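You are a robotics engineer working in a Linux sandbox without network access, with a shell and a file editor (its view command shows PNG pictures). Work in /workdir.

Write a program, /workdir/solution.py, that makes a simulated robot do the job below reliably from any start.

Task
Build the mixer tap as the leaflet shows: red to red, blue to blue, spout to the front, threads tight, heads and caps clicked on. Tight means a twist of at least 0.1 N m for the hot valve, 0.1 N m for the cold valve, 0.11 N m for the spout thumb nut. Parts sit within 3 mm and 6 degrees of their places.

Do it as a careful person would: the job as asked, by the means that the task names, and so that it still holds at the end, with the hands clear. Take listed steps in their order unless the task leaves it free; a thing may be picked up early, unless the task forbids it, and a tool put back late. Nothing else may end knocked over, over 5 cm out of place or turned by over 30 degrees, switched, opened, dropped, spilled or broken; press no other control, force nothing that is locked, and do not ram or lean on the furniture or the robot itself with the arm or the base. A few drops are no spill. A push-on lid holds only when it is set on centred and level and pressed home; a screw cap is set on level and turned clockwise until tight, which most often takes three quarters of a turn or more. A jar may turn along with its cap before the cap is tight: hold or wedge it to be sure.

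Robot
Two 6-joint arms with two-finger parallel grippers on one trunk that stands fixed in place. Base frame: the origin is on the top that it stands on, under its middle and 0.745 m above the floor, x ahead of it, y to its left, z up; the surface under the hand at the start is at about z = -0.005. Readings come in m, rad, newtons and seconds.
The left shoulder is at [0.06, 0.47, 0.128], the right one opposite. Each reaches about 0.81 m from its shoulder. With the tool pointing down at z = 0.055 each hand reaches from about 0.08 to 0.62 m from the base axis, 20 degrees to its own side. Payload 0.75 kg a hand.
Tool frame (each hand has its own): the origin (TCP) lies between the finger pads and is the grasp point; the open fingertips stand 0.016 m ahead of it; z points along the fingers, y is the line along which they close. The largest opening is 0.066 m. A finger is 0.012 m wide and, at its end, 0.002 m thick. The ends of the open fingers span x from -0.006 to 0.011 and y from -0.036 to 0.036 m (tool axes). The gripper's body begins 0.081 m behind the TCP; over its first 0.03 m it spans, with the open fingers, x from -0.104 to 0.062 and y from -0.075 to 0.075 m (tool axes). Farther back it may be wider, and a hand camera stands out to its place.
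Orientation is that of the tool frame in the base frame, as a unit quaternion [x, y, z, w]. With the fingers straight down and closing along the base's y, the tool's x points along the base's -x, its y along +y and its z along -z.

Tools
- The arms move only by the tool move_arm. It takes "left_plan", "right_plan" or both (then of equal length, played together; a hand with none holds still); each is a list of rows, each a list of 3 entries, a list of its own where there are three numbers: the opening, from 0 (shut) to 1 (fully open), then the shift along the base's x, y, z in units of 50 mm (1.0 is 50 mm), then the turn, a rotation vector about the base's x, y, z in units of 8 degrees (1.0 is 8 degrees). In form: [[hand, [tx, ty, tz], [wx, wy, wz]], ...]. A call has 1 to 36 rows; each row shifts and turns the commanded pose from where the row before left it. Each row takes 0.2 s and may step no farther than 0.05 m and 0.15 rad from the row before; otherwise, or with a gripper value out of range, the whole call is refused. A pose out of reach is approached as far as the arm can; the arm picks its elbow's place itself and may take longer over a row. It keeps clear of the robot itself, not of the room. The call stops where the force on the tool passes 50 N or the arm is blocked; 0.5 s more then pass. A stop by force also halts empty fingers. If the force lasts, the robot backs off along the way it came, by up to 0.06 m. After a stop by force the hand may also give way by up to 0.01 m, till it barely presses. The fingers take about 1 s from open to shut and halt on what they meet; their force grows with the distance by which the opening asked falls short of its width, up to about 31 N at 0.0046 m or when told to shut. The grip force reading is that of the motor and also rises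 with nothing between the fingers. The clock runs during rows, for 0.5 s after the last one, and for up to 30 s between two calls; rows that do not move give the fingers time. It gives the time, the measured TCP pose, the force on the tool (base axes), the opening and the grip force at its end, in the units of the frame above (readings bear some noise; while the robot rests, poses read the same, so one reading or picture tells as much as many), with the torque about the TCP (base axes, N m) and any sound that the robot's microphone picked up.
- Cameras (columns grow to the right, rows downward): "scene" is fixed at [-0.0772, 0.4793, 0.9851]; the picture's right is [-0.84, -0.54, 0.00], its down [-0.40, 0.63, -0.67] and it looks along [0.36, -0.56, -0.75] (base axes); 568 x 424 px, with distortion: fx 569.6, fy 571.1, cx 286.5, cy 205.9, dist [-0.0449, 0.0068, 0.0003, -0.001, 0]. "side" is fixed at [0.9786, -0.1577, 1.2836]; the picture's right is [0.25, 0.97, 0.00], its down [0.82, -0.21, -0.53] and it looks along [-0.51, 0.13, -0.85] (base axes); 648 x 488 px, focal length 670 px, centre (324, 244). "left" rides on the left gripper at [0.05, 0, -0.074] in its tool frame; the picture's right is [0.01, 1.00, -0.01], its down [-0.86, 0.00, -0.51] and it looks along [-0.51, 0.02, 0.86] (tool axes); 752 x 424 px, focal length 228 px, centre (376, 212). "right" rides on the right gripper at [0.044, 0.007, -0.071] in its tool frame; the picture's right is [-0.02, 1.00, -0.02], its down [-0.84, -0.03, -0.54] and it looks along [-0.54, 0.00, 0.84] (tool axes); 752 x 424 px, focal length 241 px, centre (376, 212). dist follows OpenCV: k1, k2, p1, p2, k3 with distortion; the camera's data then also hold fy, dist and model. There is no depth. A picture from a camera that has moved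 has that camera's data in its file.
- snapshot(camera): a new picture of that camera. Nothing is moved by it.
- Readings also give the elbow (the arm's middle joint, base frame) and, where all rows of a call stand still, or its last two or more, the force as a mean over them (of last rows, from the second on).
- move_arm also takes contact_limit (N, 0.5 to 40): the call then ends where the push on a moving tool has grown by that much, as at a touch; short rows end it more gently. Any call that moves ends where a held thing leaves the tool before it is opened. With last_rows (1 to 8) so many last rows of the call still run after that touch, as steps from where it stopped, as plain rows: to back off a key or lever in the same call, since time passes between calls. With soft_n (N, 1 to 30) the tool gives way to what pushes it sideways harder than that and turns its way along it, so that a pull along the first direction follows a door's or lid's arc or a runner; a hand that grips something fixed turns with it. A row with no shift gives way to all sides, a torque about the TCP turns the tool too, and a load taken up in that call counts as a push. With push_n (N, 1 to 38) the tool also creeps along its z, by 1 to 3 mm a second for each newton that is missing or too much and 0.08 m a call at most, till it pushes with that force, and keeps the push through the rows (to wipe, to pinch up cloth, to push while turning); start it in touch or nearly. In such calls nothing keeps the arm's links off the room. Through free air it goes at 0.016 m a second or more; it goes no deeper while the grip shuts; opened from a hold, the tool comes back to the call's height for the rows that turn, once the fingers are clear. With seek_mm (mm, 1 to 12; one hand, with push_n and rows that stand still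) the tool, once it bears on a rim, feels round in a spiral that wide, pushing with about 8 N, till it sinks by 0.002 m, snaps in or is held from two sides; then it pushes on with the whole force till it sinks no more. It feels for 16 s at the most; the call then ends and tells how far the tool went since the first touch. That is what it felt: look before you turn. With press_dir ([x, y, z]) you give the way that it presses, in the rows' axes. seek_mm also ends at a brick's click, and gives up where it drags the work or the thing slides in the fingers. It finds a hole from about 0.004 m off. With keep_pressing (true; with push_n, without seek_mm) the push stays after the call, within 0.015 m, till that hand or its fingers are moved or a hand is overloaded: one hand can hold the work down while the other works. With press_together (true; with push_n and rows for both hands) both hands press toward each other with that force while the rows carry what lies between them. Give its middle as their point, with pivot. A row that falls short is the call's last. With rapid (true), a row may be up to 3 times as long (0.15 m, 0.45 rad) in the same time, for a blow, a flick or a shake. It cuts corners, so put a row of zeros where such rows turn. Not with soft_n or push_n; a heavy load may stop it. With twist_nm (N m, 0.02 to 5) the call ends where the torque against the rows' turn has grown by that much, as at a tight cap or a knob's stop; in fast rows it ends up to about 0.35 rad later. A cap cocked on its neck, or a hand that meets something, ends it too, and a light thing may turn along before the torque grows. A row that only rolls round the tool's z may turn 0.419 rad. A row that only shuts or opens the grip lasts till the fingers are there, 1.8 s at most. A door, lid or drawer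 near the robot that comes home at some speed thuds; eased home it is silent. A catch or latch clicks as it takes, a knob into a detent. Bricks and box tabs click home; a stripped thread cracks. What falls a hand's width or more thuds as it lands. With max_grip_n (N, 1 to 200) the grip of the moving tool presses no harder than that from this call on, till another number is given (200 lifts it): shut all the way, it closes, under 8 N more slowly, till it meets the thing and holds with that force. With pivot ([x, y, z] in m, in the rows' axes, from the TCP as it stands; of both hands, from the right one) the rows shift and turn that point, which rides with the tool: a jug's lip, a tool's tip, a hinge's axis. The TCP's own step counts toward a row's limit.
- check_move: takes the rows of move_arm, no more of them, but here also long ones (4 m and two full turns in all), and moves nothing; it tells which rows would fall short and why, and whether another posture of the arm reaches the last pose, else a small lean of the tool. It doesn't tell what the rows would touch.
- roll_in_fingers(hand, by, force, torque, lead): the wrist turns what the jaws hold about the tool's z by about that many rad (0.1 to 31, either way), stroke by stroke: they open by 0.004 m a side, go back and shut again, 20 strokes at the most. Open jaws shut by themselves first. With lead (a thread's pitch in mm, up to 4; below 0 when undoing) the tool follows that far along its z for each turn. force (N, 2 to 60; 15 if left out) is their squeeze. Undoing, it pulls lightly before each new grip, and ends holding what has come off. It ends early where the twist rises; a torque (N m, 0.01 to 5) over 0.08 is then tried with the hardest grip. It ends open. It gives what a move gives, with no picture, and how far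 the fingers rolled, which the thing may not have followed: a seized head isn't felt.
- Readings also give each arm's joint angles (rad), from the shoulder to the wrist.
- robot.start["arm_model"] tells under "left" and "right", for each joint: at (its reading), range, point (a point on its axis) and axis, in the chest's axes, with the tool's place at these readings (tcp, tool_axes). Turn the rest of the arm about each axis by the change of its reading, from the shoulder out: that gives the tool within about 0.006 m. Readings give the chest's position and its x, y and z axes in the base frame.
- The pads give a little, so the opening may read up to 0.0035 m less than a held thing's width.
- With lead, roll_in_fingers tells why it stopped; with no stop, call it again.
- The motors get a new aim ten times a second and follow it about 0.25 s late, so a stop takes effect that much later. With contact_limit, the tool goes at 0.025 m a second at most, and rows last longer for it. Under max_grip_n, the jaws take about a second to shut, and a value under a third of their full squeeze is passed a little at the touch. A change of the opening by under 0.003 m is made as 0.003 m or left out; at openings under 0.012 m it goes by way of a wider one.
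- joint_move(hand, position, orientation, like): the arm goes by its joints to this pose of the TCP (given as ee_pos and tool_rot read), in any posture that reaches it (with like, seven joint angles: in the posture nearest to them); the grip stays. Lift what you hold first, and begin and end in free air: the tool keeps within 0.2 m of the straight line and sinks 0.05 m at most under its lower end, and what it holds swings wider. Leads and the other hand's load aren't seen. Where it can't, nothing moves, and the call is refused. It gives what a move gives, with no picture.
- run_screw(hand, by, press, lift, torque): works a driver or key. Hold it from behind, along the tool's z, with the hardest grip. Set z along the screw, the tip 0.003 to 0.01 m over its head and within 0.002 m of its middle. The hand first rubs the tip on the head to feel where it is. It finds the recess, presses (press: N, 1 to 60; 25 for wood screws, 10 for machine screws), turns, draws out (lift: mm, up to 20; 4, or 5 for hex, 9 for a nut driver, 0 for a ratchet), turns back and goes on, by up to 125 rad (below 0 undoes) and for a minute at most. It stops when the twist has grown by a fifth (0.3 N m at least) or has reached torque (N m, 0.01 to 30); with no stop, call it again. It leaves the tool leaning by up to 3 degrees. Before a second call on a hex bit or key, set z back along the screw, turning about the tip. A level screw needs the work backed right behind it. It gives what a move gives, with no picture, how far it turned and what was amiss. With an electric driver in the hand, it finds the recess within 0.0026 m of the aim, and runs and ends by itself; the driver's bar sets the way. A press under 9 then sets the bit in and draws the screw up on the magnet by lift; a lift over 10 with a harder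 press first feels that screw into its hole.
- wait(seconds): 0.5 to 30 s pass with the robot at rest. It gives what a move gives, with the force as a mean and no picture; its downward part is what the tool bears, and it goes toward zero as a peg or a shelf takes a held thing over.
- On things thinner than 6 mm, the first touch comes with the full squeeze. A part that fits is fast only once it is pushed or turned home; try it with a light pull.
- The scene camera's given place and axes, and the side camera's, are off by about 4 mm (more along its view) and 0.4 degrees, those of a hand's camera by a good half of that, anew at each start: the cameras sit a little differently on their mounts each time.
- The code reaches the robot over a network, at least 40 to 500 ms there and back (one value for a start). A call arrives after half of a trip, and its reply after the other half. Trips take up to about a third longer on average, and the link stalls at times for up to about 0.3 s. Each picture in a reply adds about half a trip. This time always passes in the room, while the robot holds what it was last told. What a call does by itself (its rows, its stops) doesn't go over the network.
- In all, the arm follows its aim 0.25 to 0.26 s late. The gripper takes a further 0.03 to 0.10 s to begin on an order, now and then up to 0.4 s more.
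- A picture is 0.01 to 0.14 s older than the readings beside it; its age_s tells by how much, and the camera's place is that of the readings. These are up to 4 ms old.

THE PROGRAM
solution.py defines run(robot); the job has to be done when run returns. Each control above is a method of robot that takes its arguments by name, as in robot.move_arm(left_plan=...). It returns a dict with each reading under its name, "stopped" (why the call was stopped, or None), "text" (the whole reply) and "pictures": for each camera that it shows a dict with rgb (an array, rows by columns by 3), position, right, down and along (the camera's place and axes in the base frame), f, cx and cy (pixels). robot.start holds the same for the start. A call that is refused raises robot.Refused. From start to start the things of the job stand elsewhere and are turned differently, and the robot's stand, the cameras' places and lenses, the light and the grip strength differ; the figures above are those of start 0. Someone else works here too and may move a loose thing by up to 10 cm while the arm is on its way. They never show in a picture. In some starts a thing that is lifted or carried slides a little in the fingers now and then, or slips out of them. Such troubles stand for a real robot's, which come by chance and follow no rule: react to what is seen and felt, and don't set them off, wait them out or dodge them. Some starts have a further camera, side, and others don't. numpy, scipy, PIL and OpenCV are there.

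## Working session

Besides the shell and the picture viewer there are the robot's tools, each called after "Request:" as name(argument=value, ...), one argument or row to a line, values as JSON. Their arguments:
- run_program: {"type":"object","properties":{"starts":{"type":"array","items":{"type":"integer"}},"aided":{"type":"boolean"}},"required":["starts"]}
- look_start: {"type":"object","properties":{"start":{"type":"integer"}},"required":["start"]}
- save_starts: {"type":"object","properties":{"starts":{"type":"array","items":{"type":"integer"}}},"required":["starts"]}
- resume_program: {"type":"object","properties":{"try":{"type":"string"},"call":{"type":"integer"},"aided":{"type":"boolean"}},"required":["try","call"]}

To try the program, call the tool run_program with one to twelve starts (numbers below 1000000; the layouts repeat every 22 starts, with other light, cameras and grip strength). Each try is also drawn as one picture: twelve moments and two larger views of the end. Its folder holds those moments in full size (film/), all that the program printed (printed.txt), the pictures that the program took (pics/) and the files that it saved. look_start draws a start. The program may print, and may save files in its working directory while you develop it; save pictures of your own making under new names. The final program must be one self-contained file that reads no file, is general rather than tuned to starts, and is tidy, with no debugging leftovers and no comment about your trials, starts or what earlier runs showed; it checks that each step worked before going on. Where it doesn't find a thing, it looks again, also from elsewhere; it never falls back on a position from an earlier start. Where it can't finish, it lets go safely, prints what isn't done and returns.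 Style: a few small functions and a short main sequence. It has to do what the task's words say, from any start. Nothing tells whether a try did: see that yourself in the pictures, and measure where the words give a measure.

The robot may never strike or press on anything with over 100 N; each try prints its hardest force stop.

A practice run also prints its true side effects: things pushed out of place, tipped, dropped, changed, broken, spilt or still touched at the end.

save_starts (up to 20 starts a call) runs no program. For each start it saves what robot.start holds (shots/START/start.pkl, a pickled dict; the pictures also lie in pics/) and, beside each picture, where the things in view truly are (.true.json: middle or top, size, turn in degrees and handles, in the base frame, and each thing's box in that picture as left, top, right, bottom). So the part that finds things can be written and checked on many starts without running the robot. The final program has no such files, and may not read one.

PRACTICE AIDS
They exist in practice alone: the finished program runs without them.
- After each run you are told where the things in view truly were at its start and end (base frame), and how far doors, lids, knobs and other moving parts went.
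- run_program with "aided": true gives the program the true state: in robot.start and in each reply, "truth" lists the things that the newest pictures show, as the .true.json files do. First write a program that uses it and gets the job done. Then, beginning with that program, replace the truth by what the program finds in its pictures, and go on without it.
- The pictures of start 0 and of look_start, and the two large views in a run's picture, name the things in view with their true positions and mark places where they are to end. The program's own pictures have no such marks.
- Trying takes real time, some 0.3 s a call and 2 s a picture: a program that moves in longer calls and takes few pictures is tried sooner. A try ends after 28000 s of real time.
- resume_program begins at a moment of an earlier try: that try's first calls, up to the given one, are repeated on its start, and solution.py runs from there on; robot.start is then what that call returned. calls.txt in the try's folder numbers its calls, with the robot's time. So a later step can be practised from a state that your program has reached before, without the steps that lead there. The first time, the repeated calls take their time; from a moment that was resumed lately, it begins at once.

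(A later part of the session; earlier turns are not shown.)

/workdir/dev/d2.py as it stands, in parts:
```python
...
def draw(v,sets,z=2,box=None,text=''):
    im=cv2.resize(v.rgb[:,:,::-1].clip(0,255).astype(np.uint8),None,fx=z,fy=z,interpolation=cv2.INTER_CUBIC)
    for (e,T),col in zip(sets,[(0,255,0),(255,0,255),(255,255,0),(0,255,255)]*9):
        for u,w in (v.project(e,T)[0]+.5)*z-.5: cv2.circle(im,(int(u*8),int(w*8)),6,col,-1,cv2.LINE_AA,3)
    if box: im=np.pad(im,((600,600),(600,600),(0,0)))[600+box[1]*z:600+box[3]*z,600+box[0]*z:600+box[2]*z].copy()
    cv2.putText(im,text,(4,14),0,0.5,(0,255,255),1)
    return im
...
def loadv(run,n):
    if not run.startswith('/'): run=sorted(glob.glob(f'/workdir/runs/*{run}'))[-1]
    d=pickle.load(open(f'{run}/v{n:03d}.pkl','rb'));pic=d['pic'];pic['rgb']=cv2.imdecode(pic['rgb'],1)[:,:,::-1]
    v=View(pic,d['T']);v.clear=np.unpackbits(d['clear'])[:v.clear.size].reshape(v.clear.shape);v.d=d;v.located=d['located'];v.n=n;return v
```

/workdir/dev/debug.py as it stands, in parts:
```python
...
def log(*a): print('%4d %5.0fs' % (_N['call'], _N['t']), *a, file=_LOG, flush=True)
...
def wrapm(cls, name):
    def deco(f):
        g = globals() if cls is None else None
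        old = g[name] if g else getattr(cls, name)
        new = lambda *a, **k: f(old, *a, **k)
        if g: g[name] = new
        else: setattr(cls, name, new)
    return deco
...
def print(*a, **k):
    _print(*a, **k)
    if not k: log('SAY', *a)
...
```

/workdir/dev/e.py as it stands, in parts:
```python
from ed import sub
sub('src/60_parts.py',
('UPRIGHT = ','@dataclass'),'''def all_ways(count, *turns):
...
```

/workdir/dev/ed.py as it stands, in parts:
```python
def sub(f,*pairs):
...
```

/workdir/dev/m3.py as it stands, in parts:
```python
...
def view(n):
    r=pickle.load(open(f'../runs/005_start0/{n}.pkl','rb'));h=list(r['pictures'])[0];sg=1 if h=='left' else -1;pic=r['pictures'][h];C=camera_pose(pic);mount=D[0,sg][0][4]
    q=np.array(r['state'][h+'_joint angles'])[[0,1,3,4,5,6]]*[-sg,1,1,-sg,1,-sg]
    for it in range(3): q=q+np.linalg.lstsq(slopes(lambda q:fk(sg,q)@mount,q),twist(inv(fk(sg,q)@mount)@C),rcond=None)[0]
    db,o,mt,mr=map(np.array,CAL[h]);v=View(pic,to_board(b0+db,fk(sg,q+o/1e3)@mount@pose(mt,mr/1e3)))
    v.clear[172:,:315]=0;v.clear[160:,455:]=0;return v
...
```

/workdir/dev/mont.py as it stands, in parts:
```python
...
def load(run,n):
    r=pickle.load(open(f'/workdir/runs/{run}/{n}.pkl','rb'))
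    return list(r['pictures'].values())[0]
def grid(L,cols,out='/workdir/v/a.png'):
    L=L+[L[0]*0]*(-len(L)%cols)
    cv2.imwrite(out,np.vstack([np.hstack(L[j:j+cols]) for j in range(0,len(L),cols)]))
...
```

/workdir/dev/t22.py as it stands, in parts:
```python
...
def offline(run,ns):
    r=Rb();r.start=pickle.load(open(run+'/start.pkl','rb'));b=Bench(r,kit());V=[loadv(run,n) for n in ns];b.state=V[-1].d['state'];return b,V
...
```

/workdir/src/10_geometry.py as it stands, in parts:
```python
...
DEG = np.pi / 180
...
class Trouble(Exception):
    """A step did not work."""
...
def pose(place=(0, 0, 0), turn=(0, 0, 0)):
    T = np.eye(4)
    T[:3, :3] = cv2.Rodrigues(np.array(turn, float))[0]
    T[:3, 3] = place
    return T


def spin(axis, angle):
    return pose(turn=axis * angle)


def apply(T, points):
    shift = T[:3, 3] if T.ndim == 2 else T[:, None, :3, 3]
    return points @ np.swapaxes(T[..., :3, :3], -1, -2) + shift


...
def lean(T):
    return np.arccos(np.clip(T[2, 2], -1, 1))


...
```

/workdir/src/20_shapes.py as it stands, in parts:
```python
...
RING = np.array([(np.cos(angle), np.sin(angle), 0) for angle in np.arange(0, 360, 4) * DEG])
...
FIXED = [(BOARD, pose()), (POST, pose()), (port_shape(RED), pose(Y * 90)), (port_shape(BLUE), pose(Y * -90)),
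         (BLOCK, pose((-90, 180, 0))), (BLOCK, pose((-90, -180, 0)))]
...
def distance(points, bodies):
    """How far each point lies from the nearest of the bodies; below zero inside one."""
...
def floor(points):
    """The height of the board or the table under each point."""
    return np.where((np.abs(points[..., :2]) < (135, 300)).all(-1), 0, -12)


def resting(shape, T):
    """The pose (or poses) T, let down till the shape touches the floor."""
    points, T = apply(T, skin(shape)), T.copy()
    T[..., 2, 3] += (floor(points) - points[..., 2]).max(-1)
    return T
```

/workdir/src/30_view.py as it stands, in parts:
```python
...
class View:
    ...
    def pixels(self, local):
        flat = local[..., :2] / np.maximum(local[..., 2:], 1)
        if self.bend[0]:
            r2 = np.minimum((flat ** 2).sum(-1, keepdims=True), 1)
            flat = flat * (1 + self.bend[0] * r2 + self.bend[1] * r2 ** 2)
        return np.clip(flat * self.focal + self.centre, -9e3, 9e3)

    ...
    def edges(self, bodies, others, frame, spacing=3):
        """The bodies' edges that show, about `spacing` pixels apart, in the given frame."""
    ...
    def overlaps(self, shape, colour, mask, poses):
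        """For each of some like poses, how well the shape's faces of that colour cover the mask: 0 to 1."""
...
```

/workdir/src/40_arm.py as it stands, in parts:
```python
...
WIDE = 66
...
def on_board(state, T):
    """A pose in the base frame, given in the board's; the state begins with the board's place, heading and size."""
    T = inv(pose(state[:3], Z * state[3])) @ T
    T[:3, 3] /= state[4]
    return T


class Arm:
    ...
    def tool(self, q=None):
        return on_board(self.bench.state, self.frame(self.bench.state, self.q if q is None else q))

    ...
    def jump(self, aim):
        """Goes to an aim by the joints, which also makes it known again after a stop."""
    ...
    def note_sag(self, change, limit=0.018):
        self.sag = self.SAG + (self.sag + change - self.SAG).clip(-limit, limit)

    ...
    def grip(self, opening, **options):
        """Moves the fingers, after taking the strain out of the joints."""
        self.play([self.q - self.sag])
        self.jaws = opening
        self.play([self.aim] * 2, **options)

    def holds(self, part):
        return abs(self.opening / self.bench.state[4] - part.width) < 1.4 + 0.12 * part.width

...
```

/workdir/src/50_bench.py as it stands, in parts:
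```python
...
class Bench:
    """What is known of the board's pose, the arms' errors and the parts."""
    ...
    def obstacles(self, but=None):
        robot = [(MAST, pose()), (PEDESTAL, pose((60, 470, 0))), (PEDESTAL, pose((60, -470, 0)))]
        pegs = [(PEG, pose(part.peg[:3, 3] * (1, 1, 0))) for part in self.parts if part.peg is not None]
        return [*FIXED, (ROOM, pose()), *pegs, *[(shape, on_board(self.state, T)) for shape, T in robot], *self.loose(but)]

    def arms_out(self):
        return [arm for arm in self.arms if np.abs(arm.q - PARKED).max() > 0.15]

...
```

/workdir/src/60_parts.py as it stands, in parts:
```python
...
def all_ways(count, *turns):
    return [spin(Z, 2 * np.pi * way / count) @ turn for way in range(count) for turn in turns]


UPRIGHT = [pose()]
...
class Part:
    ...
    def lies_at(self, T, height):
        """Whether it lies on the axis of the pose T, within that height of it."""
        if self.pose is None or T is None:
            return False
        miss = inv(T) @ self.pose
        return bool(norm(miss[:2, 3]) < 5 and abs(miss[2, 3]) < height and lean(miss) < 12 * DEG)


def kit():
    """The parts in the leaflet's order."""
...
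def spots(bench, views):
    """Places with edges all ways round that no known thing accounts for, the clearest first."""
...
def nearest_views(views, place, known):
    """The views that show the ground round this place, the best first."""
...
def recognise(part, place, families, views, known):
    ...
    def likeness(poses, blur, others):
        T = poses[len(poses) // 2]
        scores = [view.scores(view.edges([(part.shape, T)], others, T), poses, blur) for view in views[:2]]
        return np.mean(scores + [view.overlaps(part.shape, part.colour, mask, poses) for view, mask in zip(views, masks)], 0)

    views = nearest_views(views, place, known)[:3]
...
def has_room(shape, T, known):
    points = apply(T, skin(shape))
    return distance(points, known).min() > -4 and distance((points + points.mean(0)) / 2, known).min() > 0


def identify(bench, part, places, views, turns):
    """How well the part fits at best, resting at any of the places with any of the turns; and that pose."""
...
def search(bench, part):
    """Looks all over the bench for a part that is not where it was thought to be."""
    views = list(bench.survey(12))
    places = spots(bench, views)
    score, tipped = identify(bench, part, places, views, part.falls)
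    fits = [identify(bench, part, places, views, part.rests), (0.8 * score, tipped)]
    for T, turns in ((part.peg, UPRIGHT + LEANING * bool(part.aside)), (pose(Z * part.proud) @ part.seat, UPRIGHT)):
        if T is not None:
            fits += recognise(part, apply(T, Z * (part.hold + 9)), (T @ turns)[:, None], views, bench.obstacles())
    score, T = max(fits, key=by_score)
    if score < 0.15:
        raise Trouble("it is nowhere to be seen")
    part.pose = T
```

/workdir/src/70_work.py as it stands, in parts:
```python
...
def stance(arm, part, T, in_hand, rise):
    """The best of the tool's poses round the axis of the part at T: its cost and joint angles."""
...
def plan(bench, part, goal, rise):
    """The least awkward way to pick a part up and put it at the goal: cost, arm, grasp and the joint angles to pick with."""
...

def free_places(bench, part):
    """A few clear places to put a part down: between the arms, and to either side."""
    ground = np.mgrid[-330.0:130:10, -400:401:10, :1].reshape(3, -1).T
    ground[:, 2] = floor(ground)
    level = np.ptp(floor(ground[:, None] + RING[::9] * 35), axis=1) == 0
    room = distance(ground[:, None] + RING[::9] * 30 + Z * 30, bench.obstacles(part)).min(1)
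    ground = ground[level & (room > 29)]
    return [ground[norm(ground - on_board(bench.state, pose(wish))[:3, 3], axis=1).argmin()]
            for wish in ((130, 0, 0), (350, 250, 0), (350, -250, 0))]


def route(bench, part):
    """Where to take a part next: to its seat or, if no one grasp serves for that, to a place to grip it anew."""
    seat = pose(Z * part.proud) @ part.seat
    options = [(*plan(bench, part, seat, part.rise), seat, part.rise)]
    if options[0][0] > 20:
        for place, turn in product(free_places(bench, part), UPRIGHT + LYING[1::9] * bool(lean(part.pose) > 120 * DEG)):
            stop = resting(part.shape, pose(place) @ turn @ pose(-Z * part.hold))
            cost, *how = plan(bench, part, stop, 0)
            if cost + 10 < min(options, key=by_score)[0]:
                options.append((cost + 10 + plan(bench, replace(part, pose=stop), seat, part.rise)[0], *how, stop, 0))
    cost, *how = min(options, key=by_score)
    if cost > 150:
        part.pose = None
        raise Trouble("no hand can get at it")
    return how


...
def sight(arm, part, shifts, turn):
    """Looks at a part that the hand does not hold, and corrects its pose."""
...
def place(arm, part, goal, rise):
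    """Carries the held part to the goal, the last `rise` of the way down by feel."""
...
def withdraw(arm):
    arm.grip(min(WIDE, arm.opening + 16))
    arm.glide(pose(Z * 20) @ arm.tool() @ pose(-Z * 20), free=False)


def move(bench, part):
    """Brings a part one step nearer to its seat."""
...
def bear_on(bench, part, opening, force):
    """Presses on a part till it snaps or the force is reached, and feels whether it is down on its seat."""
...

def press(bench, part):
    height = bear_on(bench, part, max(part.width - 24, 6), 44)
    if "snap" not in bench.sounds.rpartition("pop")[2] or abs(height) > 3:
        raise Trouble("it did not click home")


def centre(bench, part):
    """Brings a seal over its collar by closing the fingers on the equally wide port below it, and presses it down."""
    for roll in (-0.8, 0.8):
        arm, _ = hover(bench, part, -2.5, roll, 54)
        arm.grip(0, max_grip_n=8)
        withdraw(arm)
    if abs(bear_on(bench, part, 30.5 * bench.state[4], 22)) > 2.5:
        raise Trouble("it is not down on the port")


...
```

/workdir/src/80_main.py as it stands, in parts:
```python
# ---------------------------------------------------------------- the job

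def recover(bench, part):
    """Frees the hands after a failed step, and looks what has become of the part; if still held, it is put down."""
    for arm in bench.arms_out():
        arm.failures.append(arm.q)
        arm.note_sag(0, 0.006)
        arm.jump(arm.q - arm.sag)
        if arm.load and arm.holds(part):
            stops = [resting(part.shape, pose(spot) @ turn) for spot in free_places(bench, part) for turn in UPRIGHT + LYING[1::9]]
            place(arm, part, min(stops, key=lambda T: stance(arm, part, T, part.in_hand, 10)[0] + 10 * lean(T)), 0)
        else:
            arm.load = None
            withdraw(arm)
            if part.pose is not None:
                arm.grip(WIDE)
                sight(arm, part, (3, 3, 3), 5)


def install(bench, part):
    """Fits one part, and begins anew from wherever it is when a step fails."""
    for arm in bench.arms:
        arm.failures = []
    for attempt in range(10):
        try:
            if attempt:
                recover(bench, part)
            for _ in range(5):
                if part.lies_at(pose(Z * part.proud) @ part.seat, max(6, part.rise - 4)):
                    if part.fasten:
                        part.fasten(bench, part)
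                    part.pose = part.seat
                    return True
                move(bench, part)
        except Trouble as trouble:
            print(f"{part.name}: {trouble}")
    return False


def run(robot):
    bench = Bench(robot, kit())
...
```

```bash
cd /workdir && cat mk.sh dev/debug.py dev/ed.py dev/g.sh dev/r.sh; cat dev/t37.py; ls; ls dev | head -100
```

```text
#!/bin/sh
# mk.sh [experiment] : builds solution.py with the practice hooks
cd /workdir; cat src/[1-9]*.py $1 dev/debug.py > solution.py; python -m py_compile solution.py


# ================= practice only
import pickle, time, traceback
np.set_printoptions(precision=1, suppress=True, linewidth=220)
_LOG = open('log.txt', 'w'); _T0 = time.time(); _N = dict(pic=0, call=0, t=0); _TRUTH = {}; _MOVES = []
def log(*a): print('%4d %5.0fs' % (_N['call'], _N['t']), *a, file=_LOG, flush=True)
def P6(T): t = twist(T); return '[%.1f %.1f %.1f | %.1f %.1f %.1f]' % (*t[:3], *t[3:] / DEG)
def PA(T): return 'none' if T is None else '[%.1f %.1f %.1f lean %.1f to %.0f]' % (*T[:3, 3], lean(T) / DEG, np.arctan2(T[1, 2], T[0, 2]) / DEG)
_B=[]; _CK=open('ck.pkl','wb')
def resumed(robot, run, call):
    f=open('/workdir/runs/%s/ck.pkl'%run,'rb')
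    while True:
        c=pickle.load(f)
        if c[0]==call: break
    b=Bench(robot,kit()); b.state,b.spread=c[1:3]; _N['call']=call
    for a,d in zip(b.arms,c[3]):
        vars(a).update(d); a.load=None if a.load is None else b.parts[a.load]
    for p,d in zip(b.parts,c[4]): p.pose,p.in_hand=d[:2]
    return b
class Spy:
    def __init__(s, r): s._r = r; s.start = r.start; s.Refused = r.Refused
    def __getattr__(s, n):
        def f(**k):
            if _B:
                b=_B[0]; pickle.dump((_N['call'], b.state, b.spread, [{k:(b.parts.index(v) if k=='load' and v else v) for k,v in vars(a).items() if k not in('bench','reply')} for a in b.arms], [(p.pose,p.in_hand,p.seat) for p in b.parts]), _CK); _CK.flush()
            _N['call'] += 1
            try: r = getattr(s._r, n)(**k)
            except s.Refused as e: _N['call'] -= 1; log('REFUSED', n, e); raise
            odd = [l for l in r['text'].split('\n') if not l.startswith(('time_s', 'left_', 'right_', 'chest', 'left joints allow', 'right joints allow'))]
            _N['t'] = r.get('time_s', _N['t'])
            if (odd or r['stopped']) and n != 'snapshot' or 'heard' in r['text']: log('   !', n, odd)
            if n == 'snapshot': _TRUTH['t'] = r.get('truth'); _TRUTH['pic'] = r['pictures'][k['camera']]
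            return r
        return f
def wrapm(cls, name):
    def deco(f):
        g = globals() if cls is None else None
        old = g[name] if g else getattr(cls, name)
        new = lambda *a, **k: f(old, *a, **k)
        if g: g[name] = new
        else: setattr(cls, name, new)
    return deco
@wrapm(View, 'track')
def _(old, v, b, o, T, S):
    r = old(v, b, o, T, S); v.info = (inv(T) @ r[0], r[2]); return r
@wrapm(Arm, 'look')
def _(old, a):
    v = old(a); _N['pic'] += 1; v.n = _N['pic']; v.truth = _TRUTH['t']
    pic = dict(_TRUTH['pic']); pic['rgb'] = cv2.imencode('.jpg', pic['rgb'][:, :, ::-1], [cv2.IMWRITE_JPEG_QUALITY, 98, cv2.IMWRITE_JPEG_SAMPLING_FACTOR, cv2.IMWRITE_JPEG_SAMPLING_FACTOR_444])[1]
    pickle.dump(dict(pic=pic, T=v.T, clear=np.packbits(v.clear), located=v.located, truth=v.truth, state=a.bench.state.copy(), tool=a.tool(), arm=a.name, q=a.q,
                     opening=a.opening, poses=[p.pose for p in a.bench.parts]), open('v%03d.pkl' % v.n, 'wb'))
    log('  look', v.n, a.name, 'q %.2f' % v.info[1], P6(v.info[0]), 'tool', a.tool()[:3, 3])
    return v
_run = run
def run(robot):
    pickle.dump({k: v for k, v in robot.start.items() if k != 'pictures'}, open('start.pkl', 'wb'))
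    try: _run(Spy(robot))
    except Exception: log('CRASH', traceback.format_exc())
    finally: pickle.dump(_MOVES, open('moves.pkl', 'wb')); log('END real %.0f s, cpu %.0f s' % (time.time() - _T0, time.process_time()))
def true_board(truth):
    b=[t for t in truth if t['name']=='mixer body'][0];s=b['size'][0]/.2338
    return np.array([b['centre'][0]*1e3,b['centre'][1]*1e3,b['centre'][2]*1e3-75.2*s,(b['yaw']+90)*DEG,s])
def tell(word):
    T = _TRUTH.get('t') or []
    if any(t['name'] == 'mixer body' for t in T): _TRUTH['b'] = true_board(T)
    for t in T:
        if t['name'].endswith(word) and 'b' in _TRUTH:
            c = on_board(_TRUTH['b'], pose(np.array(t['centre']) * 1e3))[:3, 3]
            log('  TRUE', t['name'], c, 'foot %.1f' % (c[2] - t['size'][2] * 500 / _TRUTH['b'][4]), 'tilt', t['tilt'], 'yaw', t['yaw'], {k: v for k, v in t.items() if k not in ('name', 'centre', 'size', 'yaw', 'tilt', 'foot_top_z', 'box')})
@wrapm(View, 'track')
def _(old, v, *a):
    r = old(v, *a); _TRUTH['q0'] = _TRUTH.get('q', 0); _TRUTH['q'] = r[2]; _TRUTH.setdefault('qs', []).append(r[2]); return r
@wrapm(None, 'plan')
def _(old, *a):
    r = old(*a); _TRUTH.setdefault('costs', []).append(round(r[0], 1)); return r
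@wrapm(None, 'route')
def _(old, b, p):
    t = time.time(); _TRUTH['costs'] = []; T = p.pose; r = old(b, p); log('PLAN', p.name, PA(T), 'cost', *_TRUTH['costs'], r[0].name, 'hand', PA(DOWN @ r[1]), 'q', r[2], 'to', PA(r[3]), '%.1fs' % (time.time() - t)); return r
def tel(part, label='TRUE'):
    T = _TRUTH.get('t') or []; tell('xx')
    if 'b' not in _TRUTH: return
    at = (part.seat if part.pose is None else part.pose)[:2, 3]; word = part.name.split()[-1]
    C = [(on_board(_TRUTH['b'], pose(np.array(t['centre']) * 1e3))[:3, 3], t) for t in T if t['name'].endswith(word) and (not part.colour or t['name'][:3] == part.name[:3])]
    if C:
        c, t = min(C, key=lambda c: norm(c[0][:2] - at)); log(label, part.name, c, 'foot %.1f' % (c[2] - t['size'][2] * 500 / _TRUTH['b'][4]), 'tilt', t['tilt'], 'yaw %.0f' % (t['yaw'] + 90 - _TRUTH['b'][3] / DEG))
@wrapm(None, 'install')
def _(old, b, p):
    r = old(b, p); log('DONE' if r else 'FAILED', p.name); tel(p, 'FINAL'); return r
@wrapm(None, 'move')
def _(old, b, p):
    try: old(b, p)
    finally: tel(p)
@wrapm(None, 'identify')
def _(old, b, p, places, views, turns):
    t = time.time(); r = old(b, p, places, views, turns); log('IDENT', p.name, len(places), len(turns), '%.2f' % r[0], PA(r[1]), '%.0fs' % (time.time() - t)); return r
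@wrapm(None, 'search')
def _(old, b, p):
    old(b, p); log('FOUND', p.name, PA(p.pose))
@wrapm(None, 'bear_on')
def _(old, b, p, *a):
    _TRUTH['f'] = 0; r = old(b, p, *a); log('PRESS', p.name, '%.1f' % r, 'F %.0f' % _TRUTH['f'], b.sounds); return r
@wrapm(None, 'bearing_of')
def _(old, a, p):
    r = old(a, p); log('BEARING %.1f' % (r / DEG)); tel(p); return r
_print = print
def print(*a, **k):
    _print(*a, **k)
    if not k: log('SAY', *a)
@wrapm(None, 'sight')
def _(old, a, p, *r):
    T = p.pose
    try: return old(a, p, *r)
    finally: log('  sight', PA(T), '->', PA(p.pose), 'q %.2f' % max(_TRUTH['qs'][-2 - int(r[1]):]), p.name); note(a, p, T if p.pose is None else p.pose)
def note(a, p, T):
    f = 'v%03d.pkl' % _N['pic']; d = pickle.load(open(f, 'rb')); d['poses'][a.bench.parts.index(p)] = T; pickle.dump(d, open(f, 'wb'))
@wrapm(None, 'inspect')
def _(old, a, p, *r):
    T = p.in_hand
    try: return old(a, p, *r)
    finally:
        log('  inspect', PA(DOWN @ T), '->', PA(DOWN @ p.in_hand), 'q %.2f %.2f' % (_TRUTH['q0'], _TRUTH['q']), 'open %.1f' % a.opening, 'at', PA(a.tool() @ p.in_hand))
        note(a, p, a.tool() @ p.in_hand)
_TRAIL = []
@wrapm(Arm, 'nudge')
def _(old, a, *r, **k):
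    q0, a0, l0 = a.q, a.aim, a.sag.copy(); x = old(a, *r, **k); _TRAIL.append(a.tool()[:3, 3]); _MOVES.append((a.side, _N['call'], q0, a0, a.aim, a.q, l0)); return x
@wrapm(Arm, 'creep')
def _(old, a, g, *r, **k):
    _TRAIL[:] = [a.tool()[:3, 3]]; x = old(a, g, *r, **k); log('  creep', ' | '.join('%.1f %.1f %.1f' % tuple(p - g) for p in _TRAIL)); return x
@wrapm(Arm, 'grip')
def _(old, a, *r, **k):
    old(a, *r, **k); log('  grip', '%.1f' % r[0], k, '-> %.1f' % a.opening, a.reply[a.name + '_gripper_force'], 'tool', a.tool()[:3, 3], 'scale %.3f' % a.bench.state[4])
@wrapm(Arm, 'sink')
def _(old, a, h, *r, **k):
    g = h; _TRAIL[:] = [a.tool()[:3, 3]]; x = old(a, h, *r, **k); log('  sink', ' | '.join('%.1f %.1f %.1f' % tuple(p - g) for p in _TRAIL)); return x
@wrapm(Bench, '__init__')
def _(old, b, *r):
    old(b, *r); _B[:] = [b]
_ROLL = []; _K = open('k.txt', 'w')
@wrapm(Arm, 'play')
def _(old, a, aims, **k):
    d = aims[-1] - a.aim; old(a, aims, **k)
    _TRUTH['f'] = max(_TRUTH.get('f', 0), a.force[2]); print(a.side, *np.r_[a.q, a.aim, a.force, a.torque].round(5), file=_K, flush=True)
    if not d[:5].any() and d[5]: _ROLL.append('%.0f' % (100 * a.torque[2]))
    elif _ROLL: log('ROLL', ' '.join(_ROLL)); _ROLL.clear()
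def sub(f,*pairs):
    f='/workdir/'+f; s=open(f).read()
    for a,b in zip(pairs[::2],pairs[1::2]):
        if isinstance(a,tuple):
            i=s.index(a[0]); j=s.index(a[1],i+1) if a[1] else len(s); s=s[:i]+b+s[j:]
        else:
            assert s.count(a)==1,(s.count(a),a); s=s.replace(a,b)
    open(f,'w').write(s)
#!/bin/bash
# g.sh RUNPREFIX PATTERN [width]
for R in /workdir/runs/$1*; do echo "== $(basename $R)"; grep -E "$2|CRASH|Error" $R/log.txt | sed -E 's/^ *([0-9]+) +[0-9]+s/\1/; s/  */ /g; s/\{\}//' | cut -c1-${3:-170}; done
#!/bin/bash
# r.sh RUN FROM TO [pattern] [width]
awk -v a=$2 -v b=$3 '$1>=a && $1<=b' /workdir/runs/$1/log.txt | grep -E "${4:-.}" | sed -E 's/^ *([0-9]+) +[0-9]+s/\1/; s/  */ /g; s/\{\}//; s/(look [0-9]+ [a-z]+ q [0-9.]+) \[[^]]*\]/\1/' | cut -c1-${5:-260}
# offline search on recorded surveys
from t22 import *
import re
CASES=[('043_start13',12,0),('043_start13',12,1),('043_start13',12,3),('043_start11',12,1),('043_start11',12,2),('043_start16',11,1),('043_start8',12,0),('043_start16',12,0),
 ('043_start12',4,0),('043_start11',5,0),('043_start14',6,0),('043_start8',7,0),('043_start16',8,0),('043_start13',9,0),('043_start14',12,0),('043_start12',12,0)]
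exec(sys.argv[2] if len(sys.argv)>2 else '')
for run,i,k in CASES[int(sys.argv[1])::2]:
    run='/workdir/runs/'+run;ends=[]
    for l in open(run+'/log.txt'):
        if ' look ' in l: n=int(l.split()[3])
        if 'IDENT' in l and n not in ends: ends.append(n)
    b,V=offline(run,range(ends[k]-9,ends[k]+1));V=[v for v in V if v.located]
    for p,T in zip(b.parts,loadv(run,ends[k]+1).d['poses']): p.pose=T
    p=b.parts[i];old=p.pose;p.pose=None;t0=time.time()
    for v in V:
        try: tb=true_board(v.d['truth'])
        except IndexError: pass
    C=[(on_board(tb,pose(np.array(t['centre'])*1e3))[:3,3],t['tilt']) for v in V for t in v.d['truth'] if t['name'].endswith(p.name.split()[-1]) and (not p.colour or t['name'][:3]==p.name[:3])]
    mid=np.array((-69.5,0,32.5)) if p.shape.tubes else Z*skin(p.shape)[:,2].max()/2
    P=spots(b,V);out=[]
    for turns in (p.rests,p.falls):
        R=sorted([r for r in [(*identify(b,p,P[j:j+1],V,turns),j) for j in range(len(P))] if r[1] is not None],key=by_score,reverse=True)
        out.append(' '.join('%s%.2f(#%d @%.0f,%.0f L%.0f)'%('*' if min(norm(apply(T,mid)-c) for c,t in C)<7 else '',sc,j,*T[:2,3],lean(T)/DEG) for sc,T,j in R[:3]))
    print(run[-7:],p.name,C[-1][1],' | '.join(out),'%.0fs'%(time.time()-t0))
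__pycache__
dev
mk.sh
pics
runs
shots
solution.py
src
start0
v
ba.py
bm.py
c.py
c1.pkl
c1.py
c2.py
cl.py
d1.py
d2.py
debug.py
e.py
e1.py
e2.py
e3.py
e4.py
e5.py
ed.py
f1.py
f2.py
g.sh
k1.py
kin.py
lib0.py
lib1.py
m1.py
m2.pkl
m2.py
m3.py
m4.py
meas.py
mont.py
mv.py
picks.pkl
r.sh
s.py
sk.py
stock0.pkl
stock1.pkl
t10.py
t11.py
t2.py
t20.py
t21.py
t22.py
t23.py
t24.py
t25.py
t26.py
t27.py
t28.py
t29.py
t3.py
t30.py
t31.py
t32.py
t33.py
t34.py
t35.py
t36.py
t37.py
t4.py
t5.py
t6.py
t7.py
t8.py
t9.py
tab.py
tr.py
x1.py
x2.py
x3.py
x4.py
x5.py
x6.py
```

```bash
cd /workdir && for r in 039 040 043; do grep -h " PLAN " runs/${r}_*/log.txt; done | sed -E 's/^ *[0-9]+ +[0-9]+s PLAN //' | awk '{n=$1; if($2!~/^\[/) n=$2; for(i=1;i<=NF;i++) if($i=="cost") c=$(i+1); print n, c}' | sort | awk '{a[$1]=a[$1]" "$2} END{for(k in a) print k, a[k]}'; dev/g.sh 043 "PLAN.*valve" 200; cat dev/t22.py
```

```text
shroud  0.8 0.9 0.9 1.0 1.0 1.0 1.0 1.0 1.0 1.0 1.1 1.1 1.1 1.2 1.2 1.3 1.5 1.6 1.6 1.8 2.5 2.5
cap  1.2 1.3 1.3 1.3 1.3 1.3 1.4 1.4 1.4 1.4 1.4 1.5 1.5 1.6 1.6 1.6 1.6 1.6 1.8 1.8 1.8 2.1 2.4 2.7 8.4 9.6
nut  0.8 0.9 0.9 0.9 0.9 1.0 1.2 1.2 1.4 1.4 1.5 2.2 2.7 2.9 2.9 20.7 3.1 3.3 3.4 3.5 3.7 3.7 5.5 5.5 5.9 6.3 8.9 inf inf
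spout  0.9 1.0 1.0 1.0 1.1 1.2 1.2 1.3 1.5 1.6 1.8 1.9 1.9 2.0 2.2 2.3 2.5 2.6 3.4 inf inf inf inf inf inf inf inf
bearing  0.7 0.7 0.7 0.8 0.8 0.8 0.8 1.0 1.0 1.1 1.1
seal  16.1 23.6 3.2 3.3 3.4 3.4 3.4 3.5 3.5 3.5 3.5 3.6 3.9 4.2 4.2 4.3 4.3 4.3 4.4 4.5 4.6 4.6 4.9 5.0 5.2 5.3 5.3 5.4 5.5 5.6 5.6 5.6 5.6 5.7 5.7 5.7 5.7 5.7 5.7 5.7 5.8 5.8 5.8 5.9 5.9 6.0 6.0 6.1 6.1 6.1 6.2 6.3 6.3 6.3 6.4 6.4 6.4 6.4 6.7 6.7 6.8 6.8 6.9 7.0 7.1 7.1 7.4 7.7 8.6 9.7
valve  1.4 11.0 2.9 29.7 3.2 3.2 3.2 3.2 3.4 3.4 3.6 3.6 3.6 3.7 3.8 4.0 4.1 4.1 4.1 4.1 4.1 4.1 4.1 4.2 4.2 4.2 4.2 4.2 4.3 4.3 4.3 4.3 4.3 4.3 4.3 4.3 4.4 4.6 4.9 4.9 5.2 5.4 5.4 5.5 5.8 6.2
head  0.6 0.7 0.8 0.8 0.9 1.0 1.0 1.0 1.0 1.1 1.1 1.2 1.3 1.3 1.7 1.7 1.8 1.9 11.3 2.0 2.1 2.1 2.1 2.4 3.2 3.3 3.6 7.7 8.3
== 043_start11
262 PLAN hot valve [-96.3 202.4 20.0 lean 102.7 to 114] cost 3.6 left hand [23.0 0.0 6.0 lean 90.0 to 180] q [-1.3 -0. 2.3 0.1 0.6 -0.3] to [0.0 90.0 88.4 lean 0.0 to 0] 1.1s
594 PLAN cold valve [-99.5 -329.2 8.4 lean 105.2 to -47] cost 4.9 right hand [21.5 0.0 -2.7 lean 70.0 to 180] q [-0.2 -0. 2.5 -2.8 -1.1 0.4] to [0.0 -90.0 88.4 lean 0.0 to 0] 1.7s
== 043_start12
246 PLAN hot valve [-48.2 239.6 21.0 lean 105.9 to -96] cost 4.2 right hand [22.6 0.0 1.6 lean 80.0 to 180] q [ 1.1 0.9 0.8 0.2 1. -0.4] to [0.0 90.0 88.4 lean 0.0 to 0] 1.6s
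447 PLAN cold valve [-196.6 -226.9 8.5 lean 104.5 to -61] cost 6.2 right hand [22.6 0.0 1.6 lean 80.0 to 180] q [ 0.4 -0.1 2.6 0.5 1. -1.9] to [0.0 -90.0 88.4 lean 0.0 to 0] 1.6s
== 043_start13
257 PLAN hot valve [-193.9 165.4 9.3 lean 104.9 to 128] cost 4.6 left hand [22.6 0.0 1.6 lean 80.0 to 180] q [-1.7 0. 2.4 0.7 0.6 -1.5] to [0.0 90.0 88.4 lean 0.0 to 0] 1.4s
440 PLAN cold valve [80.5 -244.5 18.0 lean 96.7 to -86] cost 3.2 right hand [22.6 0.0 1.6 lean 80.0 to 180] q [ 0.5 0.3 1.9 0.4 0.9 -1.6] to [0.0 -90.0 88.4 lean 0.0 to 0] 1.4s
== 043_start14
247 PLAN hot valve [-34.2 262.0 20.5 lean 105.4 to -136] cost 4.3 left hand [22.6 0.0 1.6 lean 80.0 to 180] q [-1.2 0.3 2. 0.4 1.2 -2.3] to [0.0 90.0 88.4 lean 0.0 to 0] 1.7s
478 PLAN cold valve [-170.8 -220.8 7.5 lean 103.0 to 132] cost 4.1 right hand [23.0 0.0 6.0 lean 90.0 to 180] q [ 1.3 -0.1 2.5 -0.4 0.9 2.1] to [0.0 -90.0 88.4 lean 0.0 to 0] 1.4s
== 043_start16
281 PLAN hot valve [-171.3 248.7 -3.3 lean 62.7 to 46] cost 1.4 left hand [19.6 0.0 -6.7 lean 60.0 to 180] q [-1.4 -0.1 2.4 0. 0.8 0.9] to [0.0 90.0 88.4 lean 0.0 to 0] 1.4s
470 PLAN cold valve [-154.6 -346.2 8.5 lean 104.5 to -14] cost 5.5 right hand [-26.5 0.0 -2.7 lean 70.0 to 0] q [0.3 0.1 2.5 0.2 1.2 0.3] to [0.0 -90.0 88.4 lean 0.0 to 0] 1.5s
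== 043_start8
262 PLAN hot valve [166.2 291.0 9.4 lean 105.6 to -49] cost 29.7 558.7 387.2 1405.3 left hand [22.6 0.0 10.4 lean 100.0 to 180] q [-0.4 0.7 1.2 0. 1.4 -2.8] to [0.0 90.0 88.4 lean 0.0 to 0] 4.5s
375 PLAN hot valve [5.3 265.3 20.5 lean 96.9 to 137] cost 2.9 left hand [22.6 0.0 1.6 lean 80.0 to 180] q [-0.7 0. 2.3 -0. 0.6 0. ] to [0.0 90.0 88.4 lean 0.0 to 0] 0.8s
587 PLAN cold valve [67.0 -336.8 7.3 lean 93.6 to 137] cost 3.2 right hand [22.6 0.0 1.6 lean 80.0 to 180] q [ 0.4 0.2 2. -0.3 0.8 1.3] to [0.0 -90.0 88.4 lean 0.0 to 0] 1.2s
from d2 import *
np.set_printoptions(precision=0)
class Rb: pass
def offline(run,ns):
    r=Rb();r.start=pickle.load(open(run+'/start.pkl','rb'));b=Bench(r,kit());V=[loadv(run,n) for n in ns];b.state=V[-1].d['state'];return b,V
if __name__=='__main__':
  seen=set()
  for run in sorted(glob.glob('/workdir/runs/*'))[::-1]:
    s=run.split('start')[1]
    if s in seen or not glob.glob(run+'/v008.pkl') or not glob.glob(run+'/start.pkl'): continue
    try: b,V=offline(run,range(1,9))
    except Exception as e: continue
    if not V[-1].d['truth'] or V[-1].d['tool'][2,3]<150: continue
    seen.add(s)
    for p in b.parts: p.pose=p.peg
    tr={}
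    for v in V:
        try: tb=true_board(v.d['truth'])
        except IndexError: pass
    for v in V:
        for t in v.d['truth']:
            c=on_board(tb,pose(np.array(t['centre'])*1e3))[:3,3]
            if t['name'].split()[-1] in('shroud','valve','head','cap','nut'): tr[t['name']+('+' if 'shroud' in t['name'] and c[1]>0 else '')]=c
    P=spots(b,V);out=[]
    for n,c in sorted(tr.items()):
        d=norm(P[:,:2]-c[:2],axis=1);out.append('%d:%.0f'%(d.argmin(),d.min()) if d.min()<22 else 'MISS '+n)
    print(s,len(P),*out)
```

```bash
cd /workdir/dev && python - <<'E'
from ed import sub
sub('src/60_parts.py',
"""        return np.mean(scores + [view.overlaps(part.shape, part.colour, mask, poses) for view, mask in zip(views, masks)], 0)
""",
"""        scores += [view.overlaps(part.shape, part.colour, mask, poses) for view, mask in zip(views, masks)]
        return np.mean(scores, 0) * (1 - 0.19 * abs(lean(T) - lean(part.stops[0])) ** 0.5 * (part.rests is UPRIGHT))
""",
("    places = spots(bench, views)\n    score, tipped", "    for T, turns in"),
"""    fits = [identify(bench, part, spots(bench, views)[:3 + len(part.misses)], views, part.rests + part.falls)]
""")
sub('src/60_parts.py', "abs(lean(T) - lean(part.stops[0])) ** 0.5", "lean(T) ** 0.5")
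sub('src/70_work.py',
("def free_places", "def route"),
'''def stops(bench, part):
    """Some poses in which to put a part down on clear ground: between the arms, and to either side."""
    ground, known = np.mgrid[-330.0:130:10, -400:401:10, :1].reshape(3, -1).T, bench.obstacles(part)
    ground[:, 2] = floor(ground)
    level = np.ptp(floor(ground[:, None] + RING[::9] * 35), axis=1) == 0
    ground = ground[level & (distance(ground[:, None] + RING[::9] * 30 + Z * 30, known).min(1) > 29)]
    places = [ground[norm(ground - on_board(bench.state, pose(wish))[:3, 3], axis=1).argmin()]
              for wish in ((130, 0, 0), (350, 250, 0), (350, -250, 0))]
    poses = [resting(part.shape, pose(place) @ turn @ pose(-Z * part.hold)) for place, turn in product(places, part.stops)]
    return [T for T in poses if has_room(part.shape, T, known)]


''',
("    if options[0][0] > 20:", "    cost, *how = min(options"),
'''    for stop in stops(bench, part) if options[0][0] > 12 else []:
        cost, *how = plan(bench, part, stop, 0)
        cost += 3 + 4 * lean(stop)
        if cost < min(options, key=by_score)[0]:
            options.append((cost + plan(bench, replace(part, pose=stop), seat, part.rise)[0], *how, stop, 0))
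''',
("def press(", "def centre"),
'''def press(bench, part):
    """Presses a part till it clicks; if it stays high, it is set on anew for the next try."""
    for _ in range(2):
        height = bear_on(bench, part, max(part.width - 24, 6), 44)
        if "snap" in bench.sounds.rpartition("pop")[2] and abs(height) < 3:
            return
    if height > 3:
        move(bench, part)
    raise Trouble("it did not click home")


''')
open('/workdir/src/80_main.py','w').write('''# ---------------------------------------------------------------- the job

def works(name, step, *arguments, tries=1):
    """Runs a step and tells whether it worked."""
    for _ in range(tries):
        try:
            step(*arguments)
            return True
        except Trouble as trouble:
            print(f"{name}: {trouble}")
    return False


def mount(bench, part):
    """Brings a part to its seat from wherever it is, and fastens it."""
    for _ in range(5):
        if part.lies_at(pose(Z * part.proud) @ part.seat, np.clip(part.rise - 4, 6, 11)):
            if part.fasten:
                part.fasten(bench, part)
            part.pose = part.seat
            return
        move(bench, part)
    raise Trouble("it does not stay on its seat")


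def recover(bench, part):
    """Frees the hands after a failed step, and looks what has become of the part; if still held, it is put down."""
    for arm in bench.arms_out():
        arm.failures.append(arm.q)
        arm.note_sag(0, 0.006)
        arm.jump(arm.q - arm.sag)
        if arm.load and arm.holds(part):
            place(arm, part, min(stops(bench, part), key=lambda T: stance(arm, part, T, part.in_hand, 10)[0] + 10 * lean(T)), 0)
        else:
            arm.load = None
            withdraw(arm)
            if part.pose is not None:
                arm.grip(WIDE)
                sight(arm, part, (3, 3, 3), 5)


def install(bench, part):
    for arm in bench.arms:
        arm.failures = []
    for _ in range(8):
        if works(part.name, mount, bench, part):
            return True
        if not works(part.name, recover, bench, part, tries=4):
            break
    return False


def run(robot):
    bench = Bench(robot, kit())
    left = [*bench.parts, bench.parts[-2]]  # the nut may drag the spout along
    if works("first look", take_stock, bench, tries=3):
        while left and install(bench, left[0]):
            left.pop(0)
    works("clearing the hands", bench.make_way, tries=3)
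    print("Not done: " + ", ".join(part.name for part in bench.parts if part in left) if left else "The tap is built.")
''')
E
cat >> debug.py <<'E'
@wrapm(Arm, 'feel_round')
def _(old, a, T):
    n = _N['call']; r = old(a, T); log('  FEEL', r, _N['call'] - n, (a.tool() - T)[:3, 3]); return r
E
cd .. && ./mk.sh && cat dev/d2.py | head -30 && cd dev && sed -i 's/for turns in (p.rests,p.falls):/for turns in (p.rests+p.falls,):/; s/P=spots(b,V);out/P=spots(b,V)[:4];out/' t37.py && (python t37.py 0 & python t37.py 1; wait)
```

```text
import sys,pickle,glob,json,time
for f in sorted(glob.glob('/workdir/src/[1-9]*.py')): exec(compile(open(f).read(),f,'exec'))
from mont import grid
np.set_printoptions(precision=2,suppress=True,linewidth=200)
def draw(v,sets,z=2,box=None,text=''):
    im=cv2.resize(v.rgb[:,:,::-1].clip(0,255).astype(np.uint8),None,fx=z,fy=z,interpolation=cv2.INTER_CUBIC)
    for (e,T),col in zip(sets,[(0,255,0),(255,0,255),(255,255,0),(0,255,255)]*9):
        for u,w in (v.project(e,T)[0]+.5)*z-.5: cv2.circle(im,(int(u*8),int(w*8)),6,col,-1,cv2.LINE_AA,3)
    if box: im=np.pad(im,((600,600),(600,600),(0,0)))[600+box[1]*z:600+box[3]*z,600+box[0]*z:600+box[2]*z].copy()
    cv2.putText(im,text,(4,14),0,0.5,(0,255,255),1)
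    return im
def true_board(truth):
    b=[t for t in truth if t['name']=='mixer body'][0];s=b['size'][0]/.2338
    return np.array([b['centre'][0]*1e3,b['centre'][1]*1e3,b['centre'][2]*1e3-75.2*s,(b['yaw']+90)*DEG,s])
def loadv(run,n):
    if not run.startswith('/'): run=sorted(glob.glob(f'/workdir/runs/*{run}'))[-1]
    d=pickle.load(open(f'{run}/v{n:03d}.pkl','rb'));pic=d['pic'];pic['rgb']=cv2.imdecode(pic['rgb'],1)[:,:,::-1]
    v=View(pic,d['T']);v.clear=np.unpackbits(d['clear'])[:v.clear.size].reshape(v.clear.shape);v.d=d;v.located=d['located'];v.n=n;return v
start13 thumb nut 39 *0.42(#0 @148,-258 L1) 0.10(#2 @74,-252 L40) 8s
start13 thumb nut 38 *0.43(#0 @151,-257 L21) 8s
start11 thumb nut 0 *0.43(#1 @104,-246 L0) 0.30(#2 @-153,-266 L80) 0.28(#0 @-131,-303 L79) 8s
_start8 thumb nut 0 *0.52(#1 @-131,-208 L0) 8s
start12 hot shroud 0 *0.67(#0 @98,-157 L11) 7s
start14 hot head 0 *0.74(#0 @24,149 L0) 7s
start16 hot cap 0 *0.88(#0 @-91,-45 L0) 5s
start14 thumb nut 0 *0.58(#0 @-116,-254 L0) *0.56(#1 @-116,-254 L0) 8s
start13 thumb nut 38 *0.37(#0 @152,-257 L25) 0.34(#1 @-75,98 L0) 9s
start11 thumb nut 0 *0.47(#0 @104,-246 L0) 0.31(#1 @-91,-319 L103) 0.29(#2 @-156,-266 L102) 9s
start16 spout 13 *0.62(#1 @48,-231 L14) 0.43(#0 @-99,-237 L91) 0.27(#3 @169,-290 L90) 12s
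start16 thumb nut 0 *0.49(#0 @81,-324 L1) 8s
start11 cold shroud 0 *0.59(#0 @-40,-175 L0) 0.29(#1 @-116,-270 L99) 0.27(#3 @-139,52 L83) 8s
_start8 cold head 0 *0.60(#0 @75,159 L0) 8s
start13 cold cap 0 *0.75(#0 @-79,-15 L0) 5s
start12 thumb nut 0 *0.56(#0 @-57,-142 L0) 7s
```

```bash
cd /workdir && dev/r.sh 043_start13 0 9999 "nut|SAY" 170 | head -50; cat dev/c.py; python - <<'E'
import json
for s in (13,35,57,100013):
    for t in json.load(open(f'/workdir/shots/{s}/pics/000_scene.true.json')) if True else []:
        try:
            if 'nut' in t['name']: print(s,t)
        except Exception as e: print(e); break
E
```

```text
38 IDENT thumb nut 16 1 0.31 [39.7 -142.1 -1.4 lean 0.7 to -176] 3s
1109 PLAN thumb nut [39.7 -142.1 -1.4 lean 0.7 to -176] cost 3.1 right hand [0.4 0.0 -2.5 lean 20.0 to 180] q [0.7 0.5 1.7 0.4 1.1 1.1] to [0.0 0.0 142.1 lean 0.0 to 0] 1
1113 sight [39.7 -142.1 -1.4 lean 0.7 to -176] -> none q 0.19 thumb nut
1113 TRUE thumb nut [ 149. -256.3 1.5] foot -7.5 tilt 38 yaw 50
1113 SAY thumb nut: it is not where it should be
1156 IDENT thumb nut 16 95 0.74 [1.5 290.2 16.4 lean 91.7 to 88] 10s
1156 IDENT thumb nut 16 1 0.33 [-73.6 99.1 -0.7 lean 0.3 to 121] 1s
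1156 FOUND thumb nut [1.5 290.2 16.4 lean 91.7 to 88]
1156 TRUE thumb nut [ 149. -256.3 1.5] foot -7.5 tilt 38 yaw 50
1156 PLAN thumb nut [1.5 290.2 16.4 lean 91.7 to 88] cost 2.7 left hand [5.9 0.0 4.0 lean 80.0 to 180] q [-0.6 -0.1 2.4 -0.2 0.7 1. ] to [0.0 0.0 142.1 lean 0.0 to 0] 1.3
1162 sight [1.5 290.2 16.4 lean 91.7 to 88] -> [0.5 293.6 16.1 lean 95.9 to 88] q 0.39 thumb nut
1164 sight [0.5 293.6 16.1 lean 95.9 to 88] -> none q 0.31 thumb nut
1164 TRUE thumb nut [ 149. -256.3 1.5] foot -7.5 tilt 38 yaw 50
1164 SAY thumb nut: it is not where it should be
1203 IDENT thumb nut 16 95 0.89 [-248.2 84.6 6.7 lean 106.5 to 92] 13s
1203 IDENT thumb nut 16 1 0.31 [-72.1 102.4 1.5 lean 0.1 to 47] 1s
1203 FOUND thumb nut [-248.2 84.6 6.7 lean 106.5 to 92]
1203 TRUE thumb nut [ 149. -256.3 1.5] foot -7.5 tilt 38 yaw 50
1203 PLAN thumb nut [-248.2 84.6 6.7 lean 106.5 to 92] cost 5.9 left hand [6.0 0.0 5.5 lean 90.0 to 180] q [-1.5 0.2 2.1 -0.5 0.6 0.3] to [0.0 0.0 142.1 lean 0.0 to 0] 1.
1210 sight [-248.2 84.6 6.7 lean 106.5 to 92] -> none q 0.26 thumb nut
1210 TRUE thumb nut [ 149. -256.3 1.5] foot -7.5 tilt 38 yaw 50
1210 SAY thumb nut: it is not where it should be
1250 IDENT thumb nut 16 95 0.86 [-21.1 -289.0 18.6 lean 100.4 to -91] 12s
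1250 IDENT thumb nut 16 1 0.30 [-62.4 77.3 0.4 lean 0.8 to -38] 1s
1250 FOUND thumb nut [-21.1 -289.0 18.6 lean 100.4 to -91]
1250 TRUE thumb nut [ 149. -256.3 1.5] foot -7.5 tilt 38 yaw 50
1250 PLAN thumb nut [-21.1 -289.0 18.6 lean 100.4 to -91] cost 3.7 right hand [5.9 0.0 4.0 lean 80.0 to 180] q [ 0.4 -0. 2.4 0.5 0.8 -1.6] to [0.0 0.0 142.1 lean 0.0 to 0
1253 sight [-21.1 -289.0 18.6 lean 100.4 to -91] -> [-23.0 -302.4 18.1 lean 105.6 to -92] q 0.45 thumb nut
1255 sight [-23.0 -302.4 18.1 lean 105.6 to -92] -> [-23.3 -303.0 17.9 lean 106.1 to -92] q 0.35 thumb nut
1261 TRUE thumb nut [ 149. -256.3 1.5] foot -7.5 tilt 38 yaw 50
1261 SAY thumb nut: the fingers missed it
1268 sight [-23.3 -303.0 17.9 lean 106.1 to -92] -> [-26.1 -299.5 19.5 lean 117.8 to -93] q 0.51 thumb nut
1268 PLAN thumb nut [-26.1 -299.5 19.5 lean 117.8 to -93] cost 5.5 right hand [5.9 0.0 4.0 lean 80.0 to 180] q [ 0.2 -0. 2.5 -2.2 -0.8 0.9] to [0.0 0.0 142.1 lean 0.0 to 
1273 sight [-26.1 -299.5 19.5 lean 117.8 to -93] -> [-29.5 -300.1 19.3 lean 123.8 to -93] q 0.45 thumb nut
1275 sight [-29.5 -300.1 19.3 lean 123.8 to -93] -> [-29.2 -303.3 18.0 lean 127.6 to -92] q 0.40 thumb nut
1281 TRUE thumb nut [ 149. -256.3 1.5] foot -7.5 tilt 38 yaw 50
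1281 SAY thumb nut: the fingers missed it
1288 sight [-29.2 -303.3 18.0 lean 127.6 to -92] -> [-31.4 -299.4 21.1 lean 145.3 to -91] q 0.50 thumb nut
1288 PLAN thumb nut [-31.4 -299.4 21.1 lean 145.3 to -91] cost 20.7 626.4 15.4 23.3 11.0 19.9 16.2 8.7 16.5 8.2 18.6 16.0 856.7 96.6 14.2 11.7 153.7 1251.9 1223.8 1223.4 
1293 sight [-31.4 -299.4 21.1 lean 145.3 to -91] -> [-33.5 -289.4 21.5 lean 143.9 to -91] q 0.44 thumb nut
1295 sight [-33.5 -289.4 21.5 lean 143.9 to -91] -> [-34.0 -288.3 21.7 lean 143.7 to -91] q 0.34 thumb nut
1301 TRUE thumb nut [ 149. -256.3 1.5] foot -7.5 tilt 38 yaw 50
1301 SAY thumb nut: the fingers missed it
1308 sight [-34.0 -288.3 21.7 lean 143.7 to -91] -> [-34.5 -287.7 22.6 lean 137.4 to -90] q 0.44 thumb nut
1308 PLAN thumb nut [-34.5 -287.7 22.6 lean 137.4 to -90] cost 8.9 right hand [6.0 0.0 5.5 lean 90.0 to 180] q [ 0.2 -0. 2.7 -1.6 -0.7 0.3] to [0.0 0.0 142.1 lean 0.0 to 
1313 sight [-34.5 -287.7 22.6 lean 137.4 to -90] -> [-34.9 -306.9 21.1 lean 145.2 to -90] q 0.69 thumb nut
1315 sight [-34.9 -306.9 21.1 lean 145.2 to -90] -> [-34.2 -307.7 20.6 lean 148.4 to -89] q 0.49 thumb nut
1321 TRUE thumb nut [ 149. -256.3 1.5] foot -7.5 tilt 38 yaw 50
1321 SAY thumb nut: the fingers missed it
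1328 sight [-34.2 -307.7 20.6 lean 148.4 to -89] -> [-33.8 -308.2 22.5 lean 157.2 to -91] q 0.58 thumb nut
from d2 import *
# c.py zoom half run:view:part ... : crops round a part with its model
K=kit();L=[];z=int(sys.argv[1]);h=int(sys.argv[2])
for a in sys.argv[3:]:
    *r,n,i=a.split(':');run=r[0] if r else run;i=int(i)
    v=loadv(run,int(n));T=v.d['poses'][i];T=K[i].seat if T is None else T
    u,w=v.pixels(apply(inv(v.T),apply(T,Z*K[i].hold))).astype(int)
    L.append(draw(v,[(v.edges([(K[i].shape,T)],FIXED,pose(),6),pose())],z,(u-h,w-h,u+h,w+h),run+':'+n))
grid(L,max(1,1510//L[0].shape[1]) if len(L)*L[0].shape[1]>1510 else len(L))
string indices must be integers, not 'str'
string indices must be integers, not 'str'
string indices must be integers, not 'str'
string indices must be integers, not 'str'
```

```bash
cd /workdir && python - <<'E'
import json,glob
for s in sorted(int(x.split('/')[-1]) for x in glob.glob('/workdir/shots/*')):
    out={}
    for f in glob.glob(f'/workdir/shots/{s}/pics/*.true.json'):
        d=json.load(open(f)); L=[v for v in d.values() if isinstance(v,list)][0]
        for t in L:
            if t['name'].split()[-1] in('nut','cap','head','shroud') and t.get('tilt',0)>2: out[t['name']]=t['tilt']
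    if out: print(s,out)
E
cd dev && cat > t38.py <<'E'
from t22 import *
run='/workdir/runs/043_start13'
b,V=offline(run,range(1,11))
for p,T in zip(b.parts,loadv(run,11).d['poses']): p.pose=T
p=b.parts[12];p.pose=None;known=b.obstacles();P=spots(b,V)
views=nearest_views(V,P[0],known)[:3];L=[]
fits=[identify(b,p,P[:1],V,t) for t in (UPRIGHT,all_ways(12,spin(Y,40*DEG)))]
for sc,T in fits:
    print(sc,T[:3,3],lean(T)/DEG,np.arctan2(T[1,2],T[0,2])/DEG)
    for v in views:
        u,w=v.pixels(apply(inv(v.T),apply(T,Z*9))).astype(int)
        L.append(draw(v,[(v.edges([(p.shape,T)],FIXED,pose(),3),pose())],7,(u-32,w-32,u+32,w+32),str(v.n)))
grid(L,3)
E
python t38.py
```

```text
13 {'spout thumb nut': 39}
35 {'spout thumb nut': 45}
57 {'spout thumb nut': 48}
0.39276263186207416 [ 147. -257.   -7.] 0.6008115740821571 109.6185804681006
0.3787874409901115 [ 148. -254.   -4.] 24.35415056580428 -122.97952452667917
```

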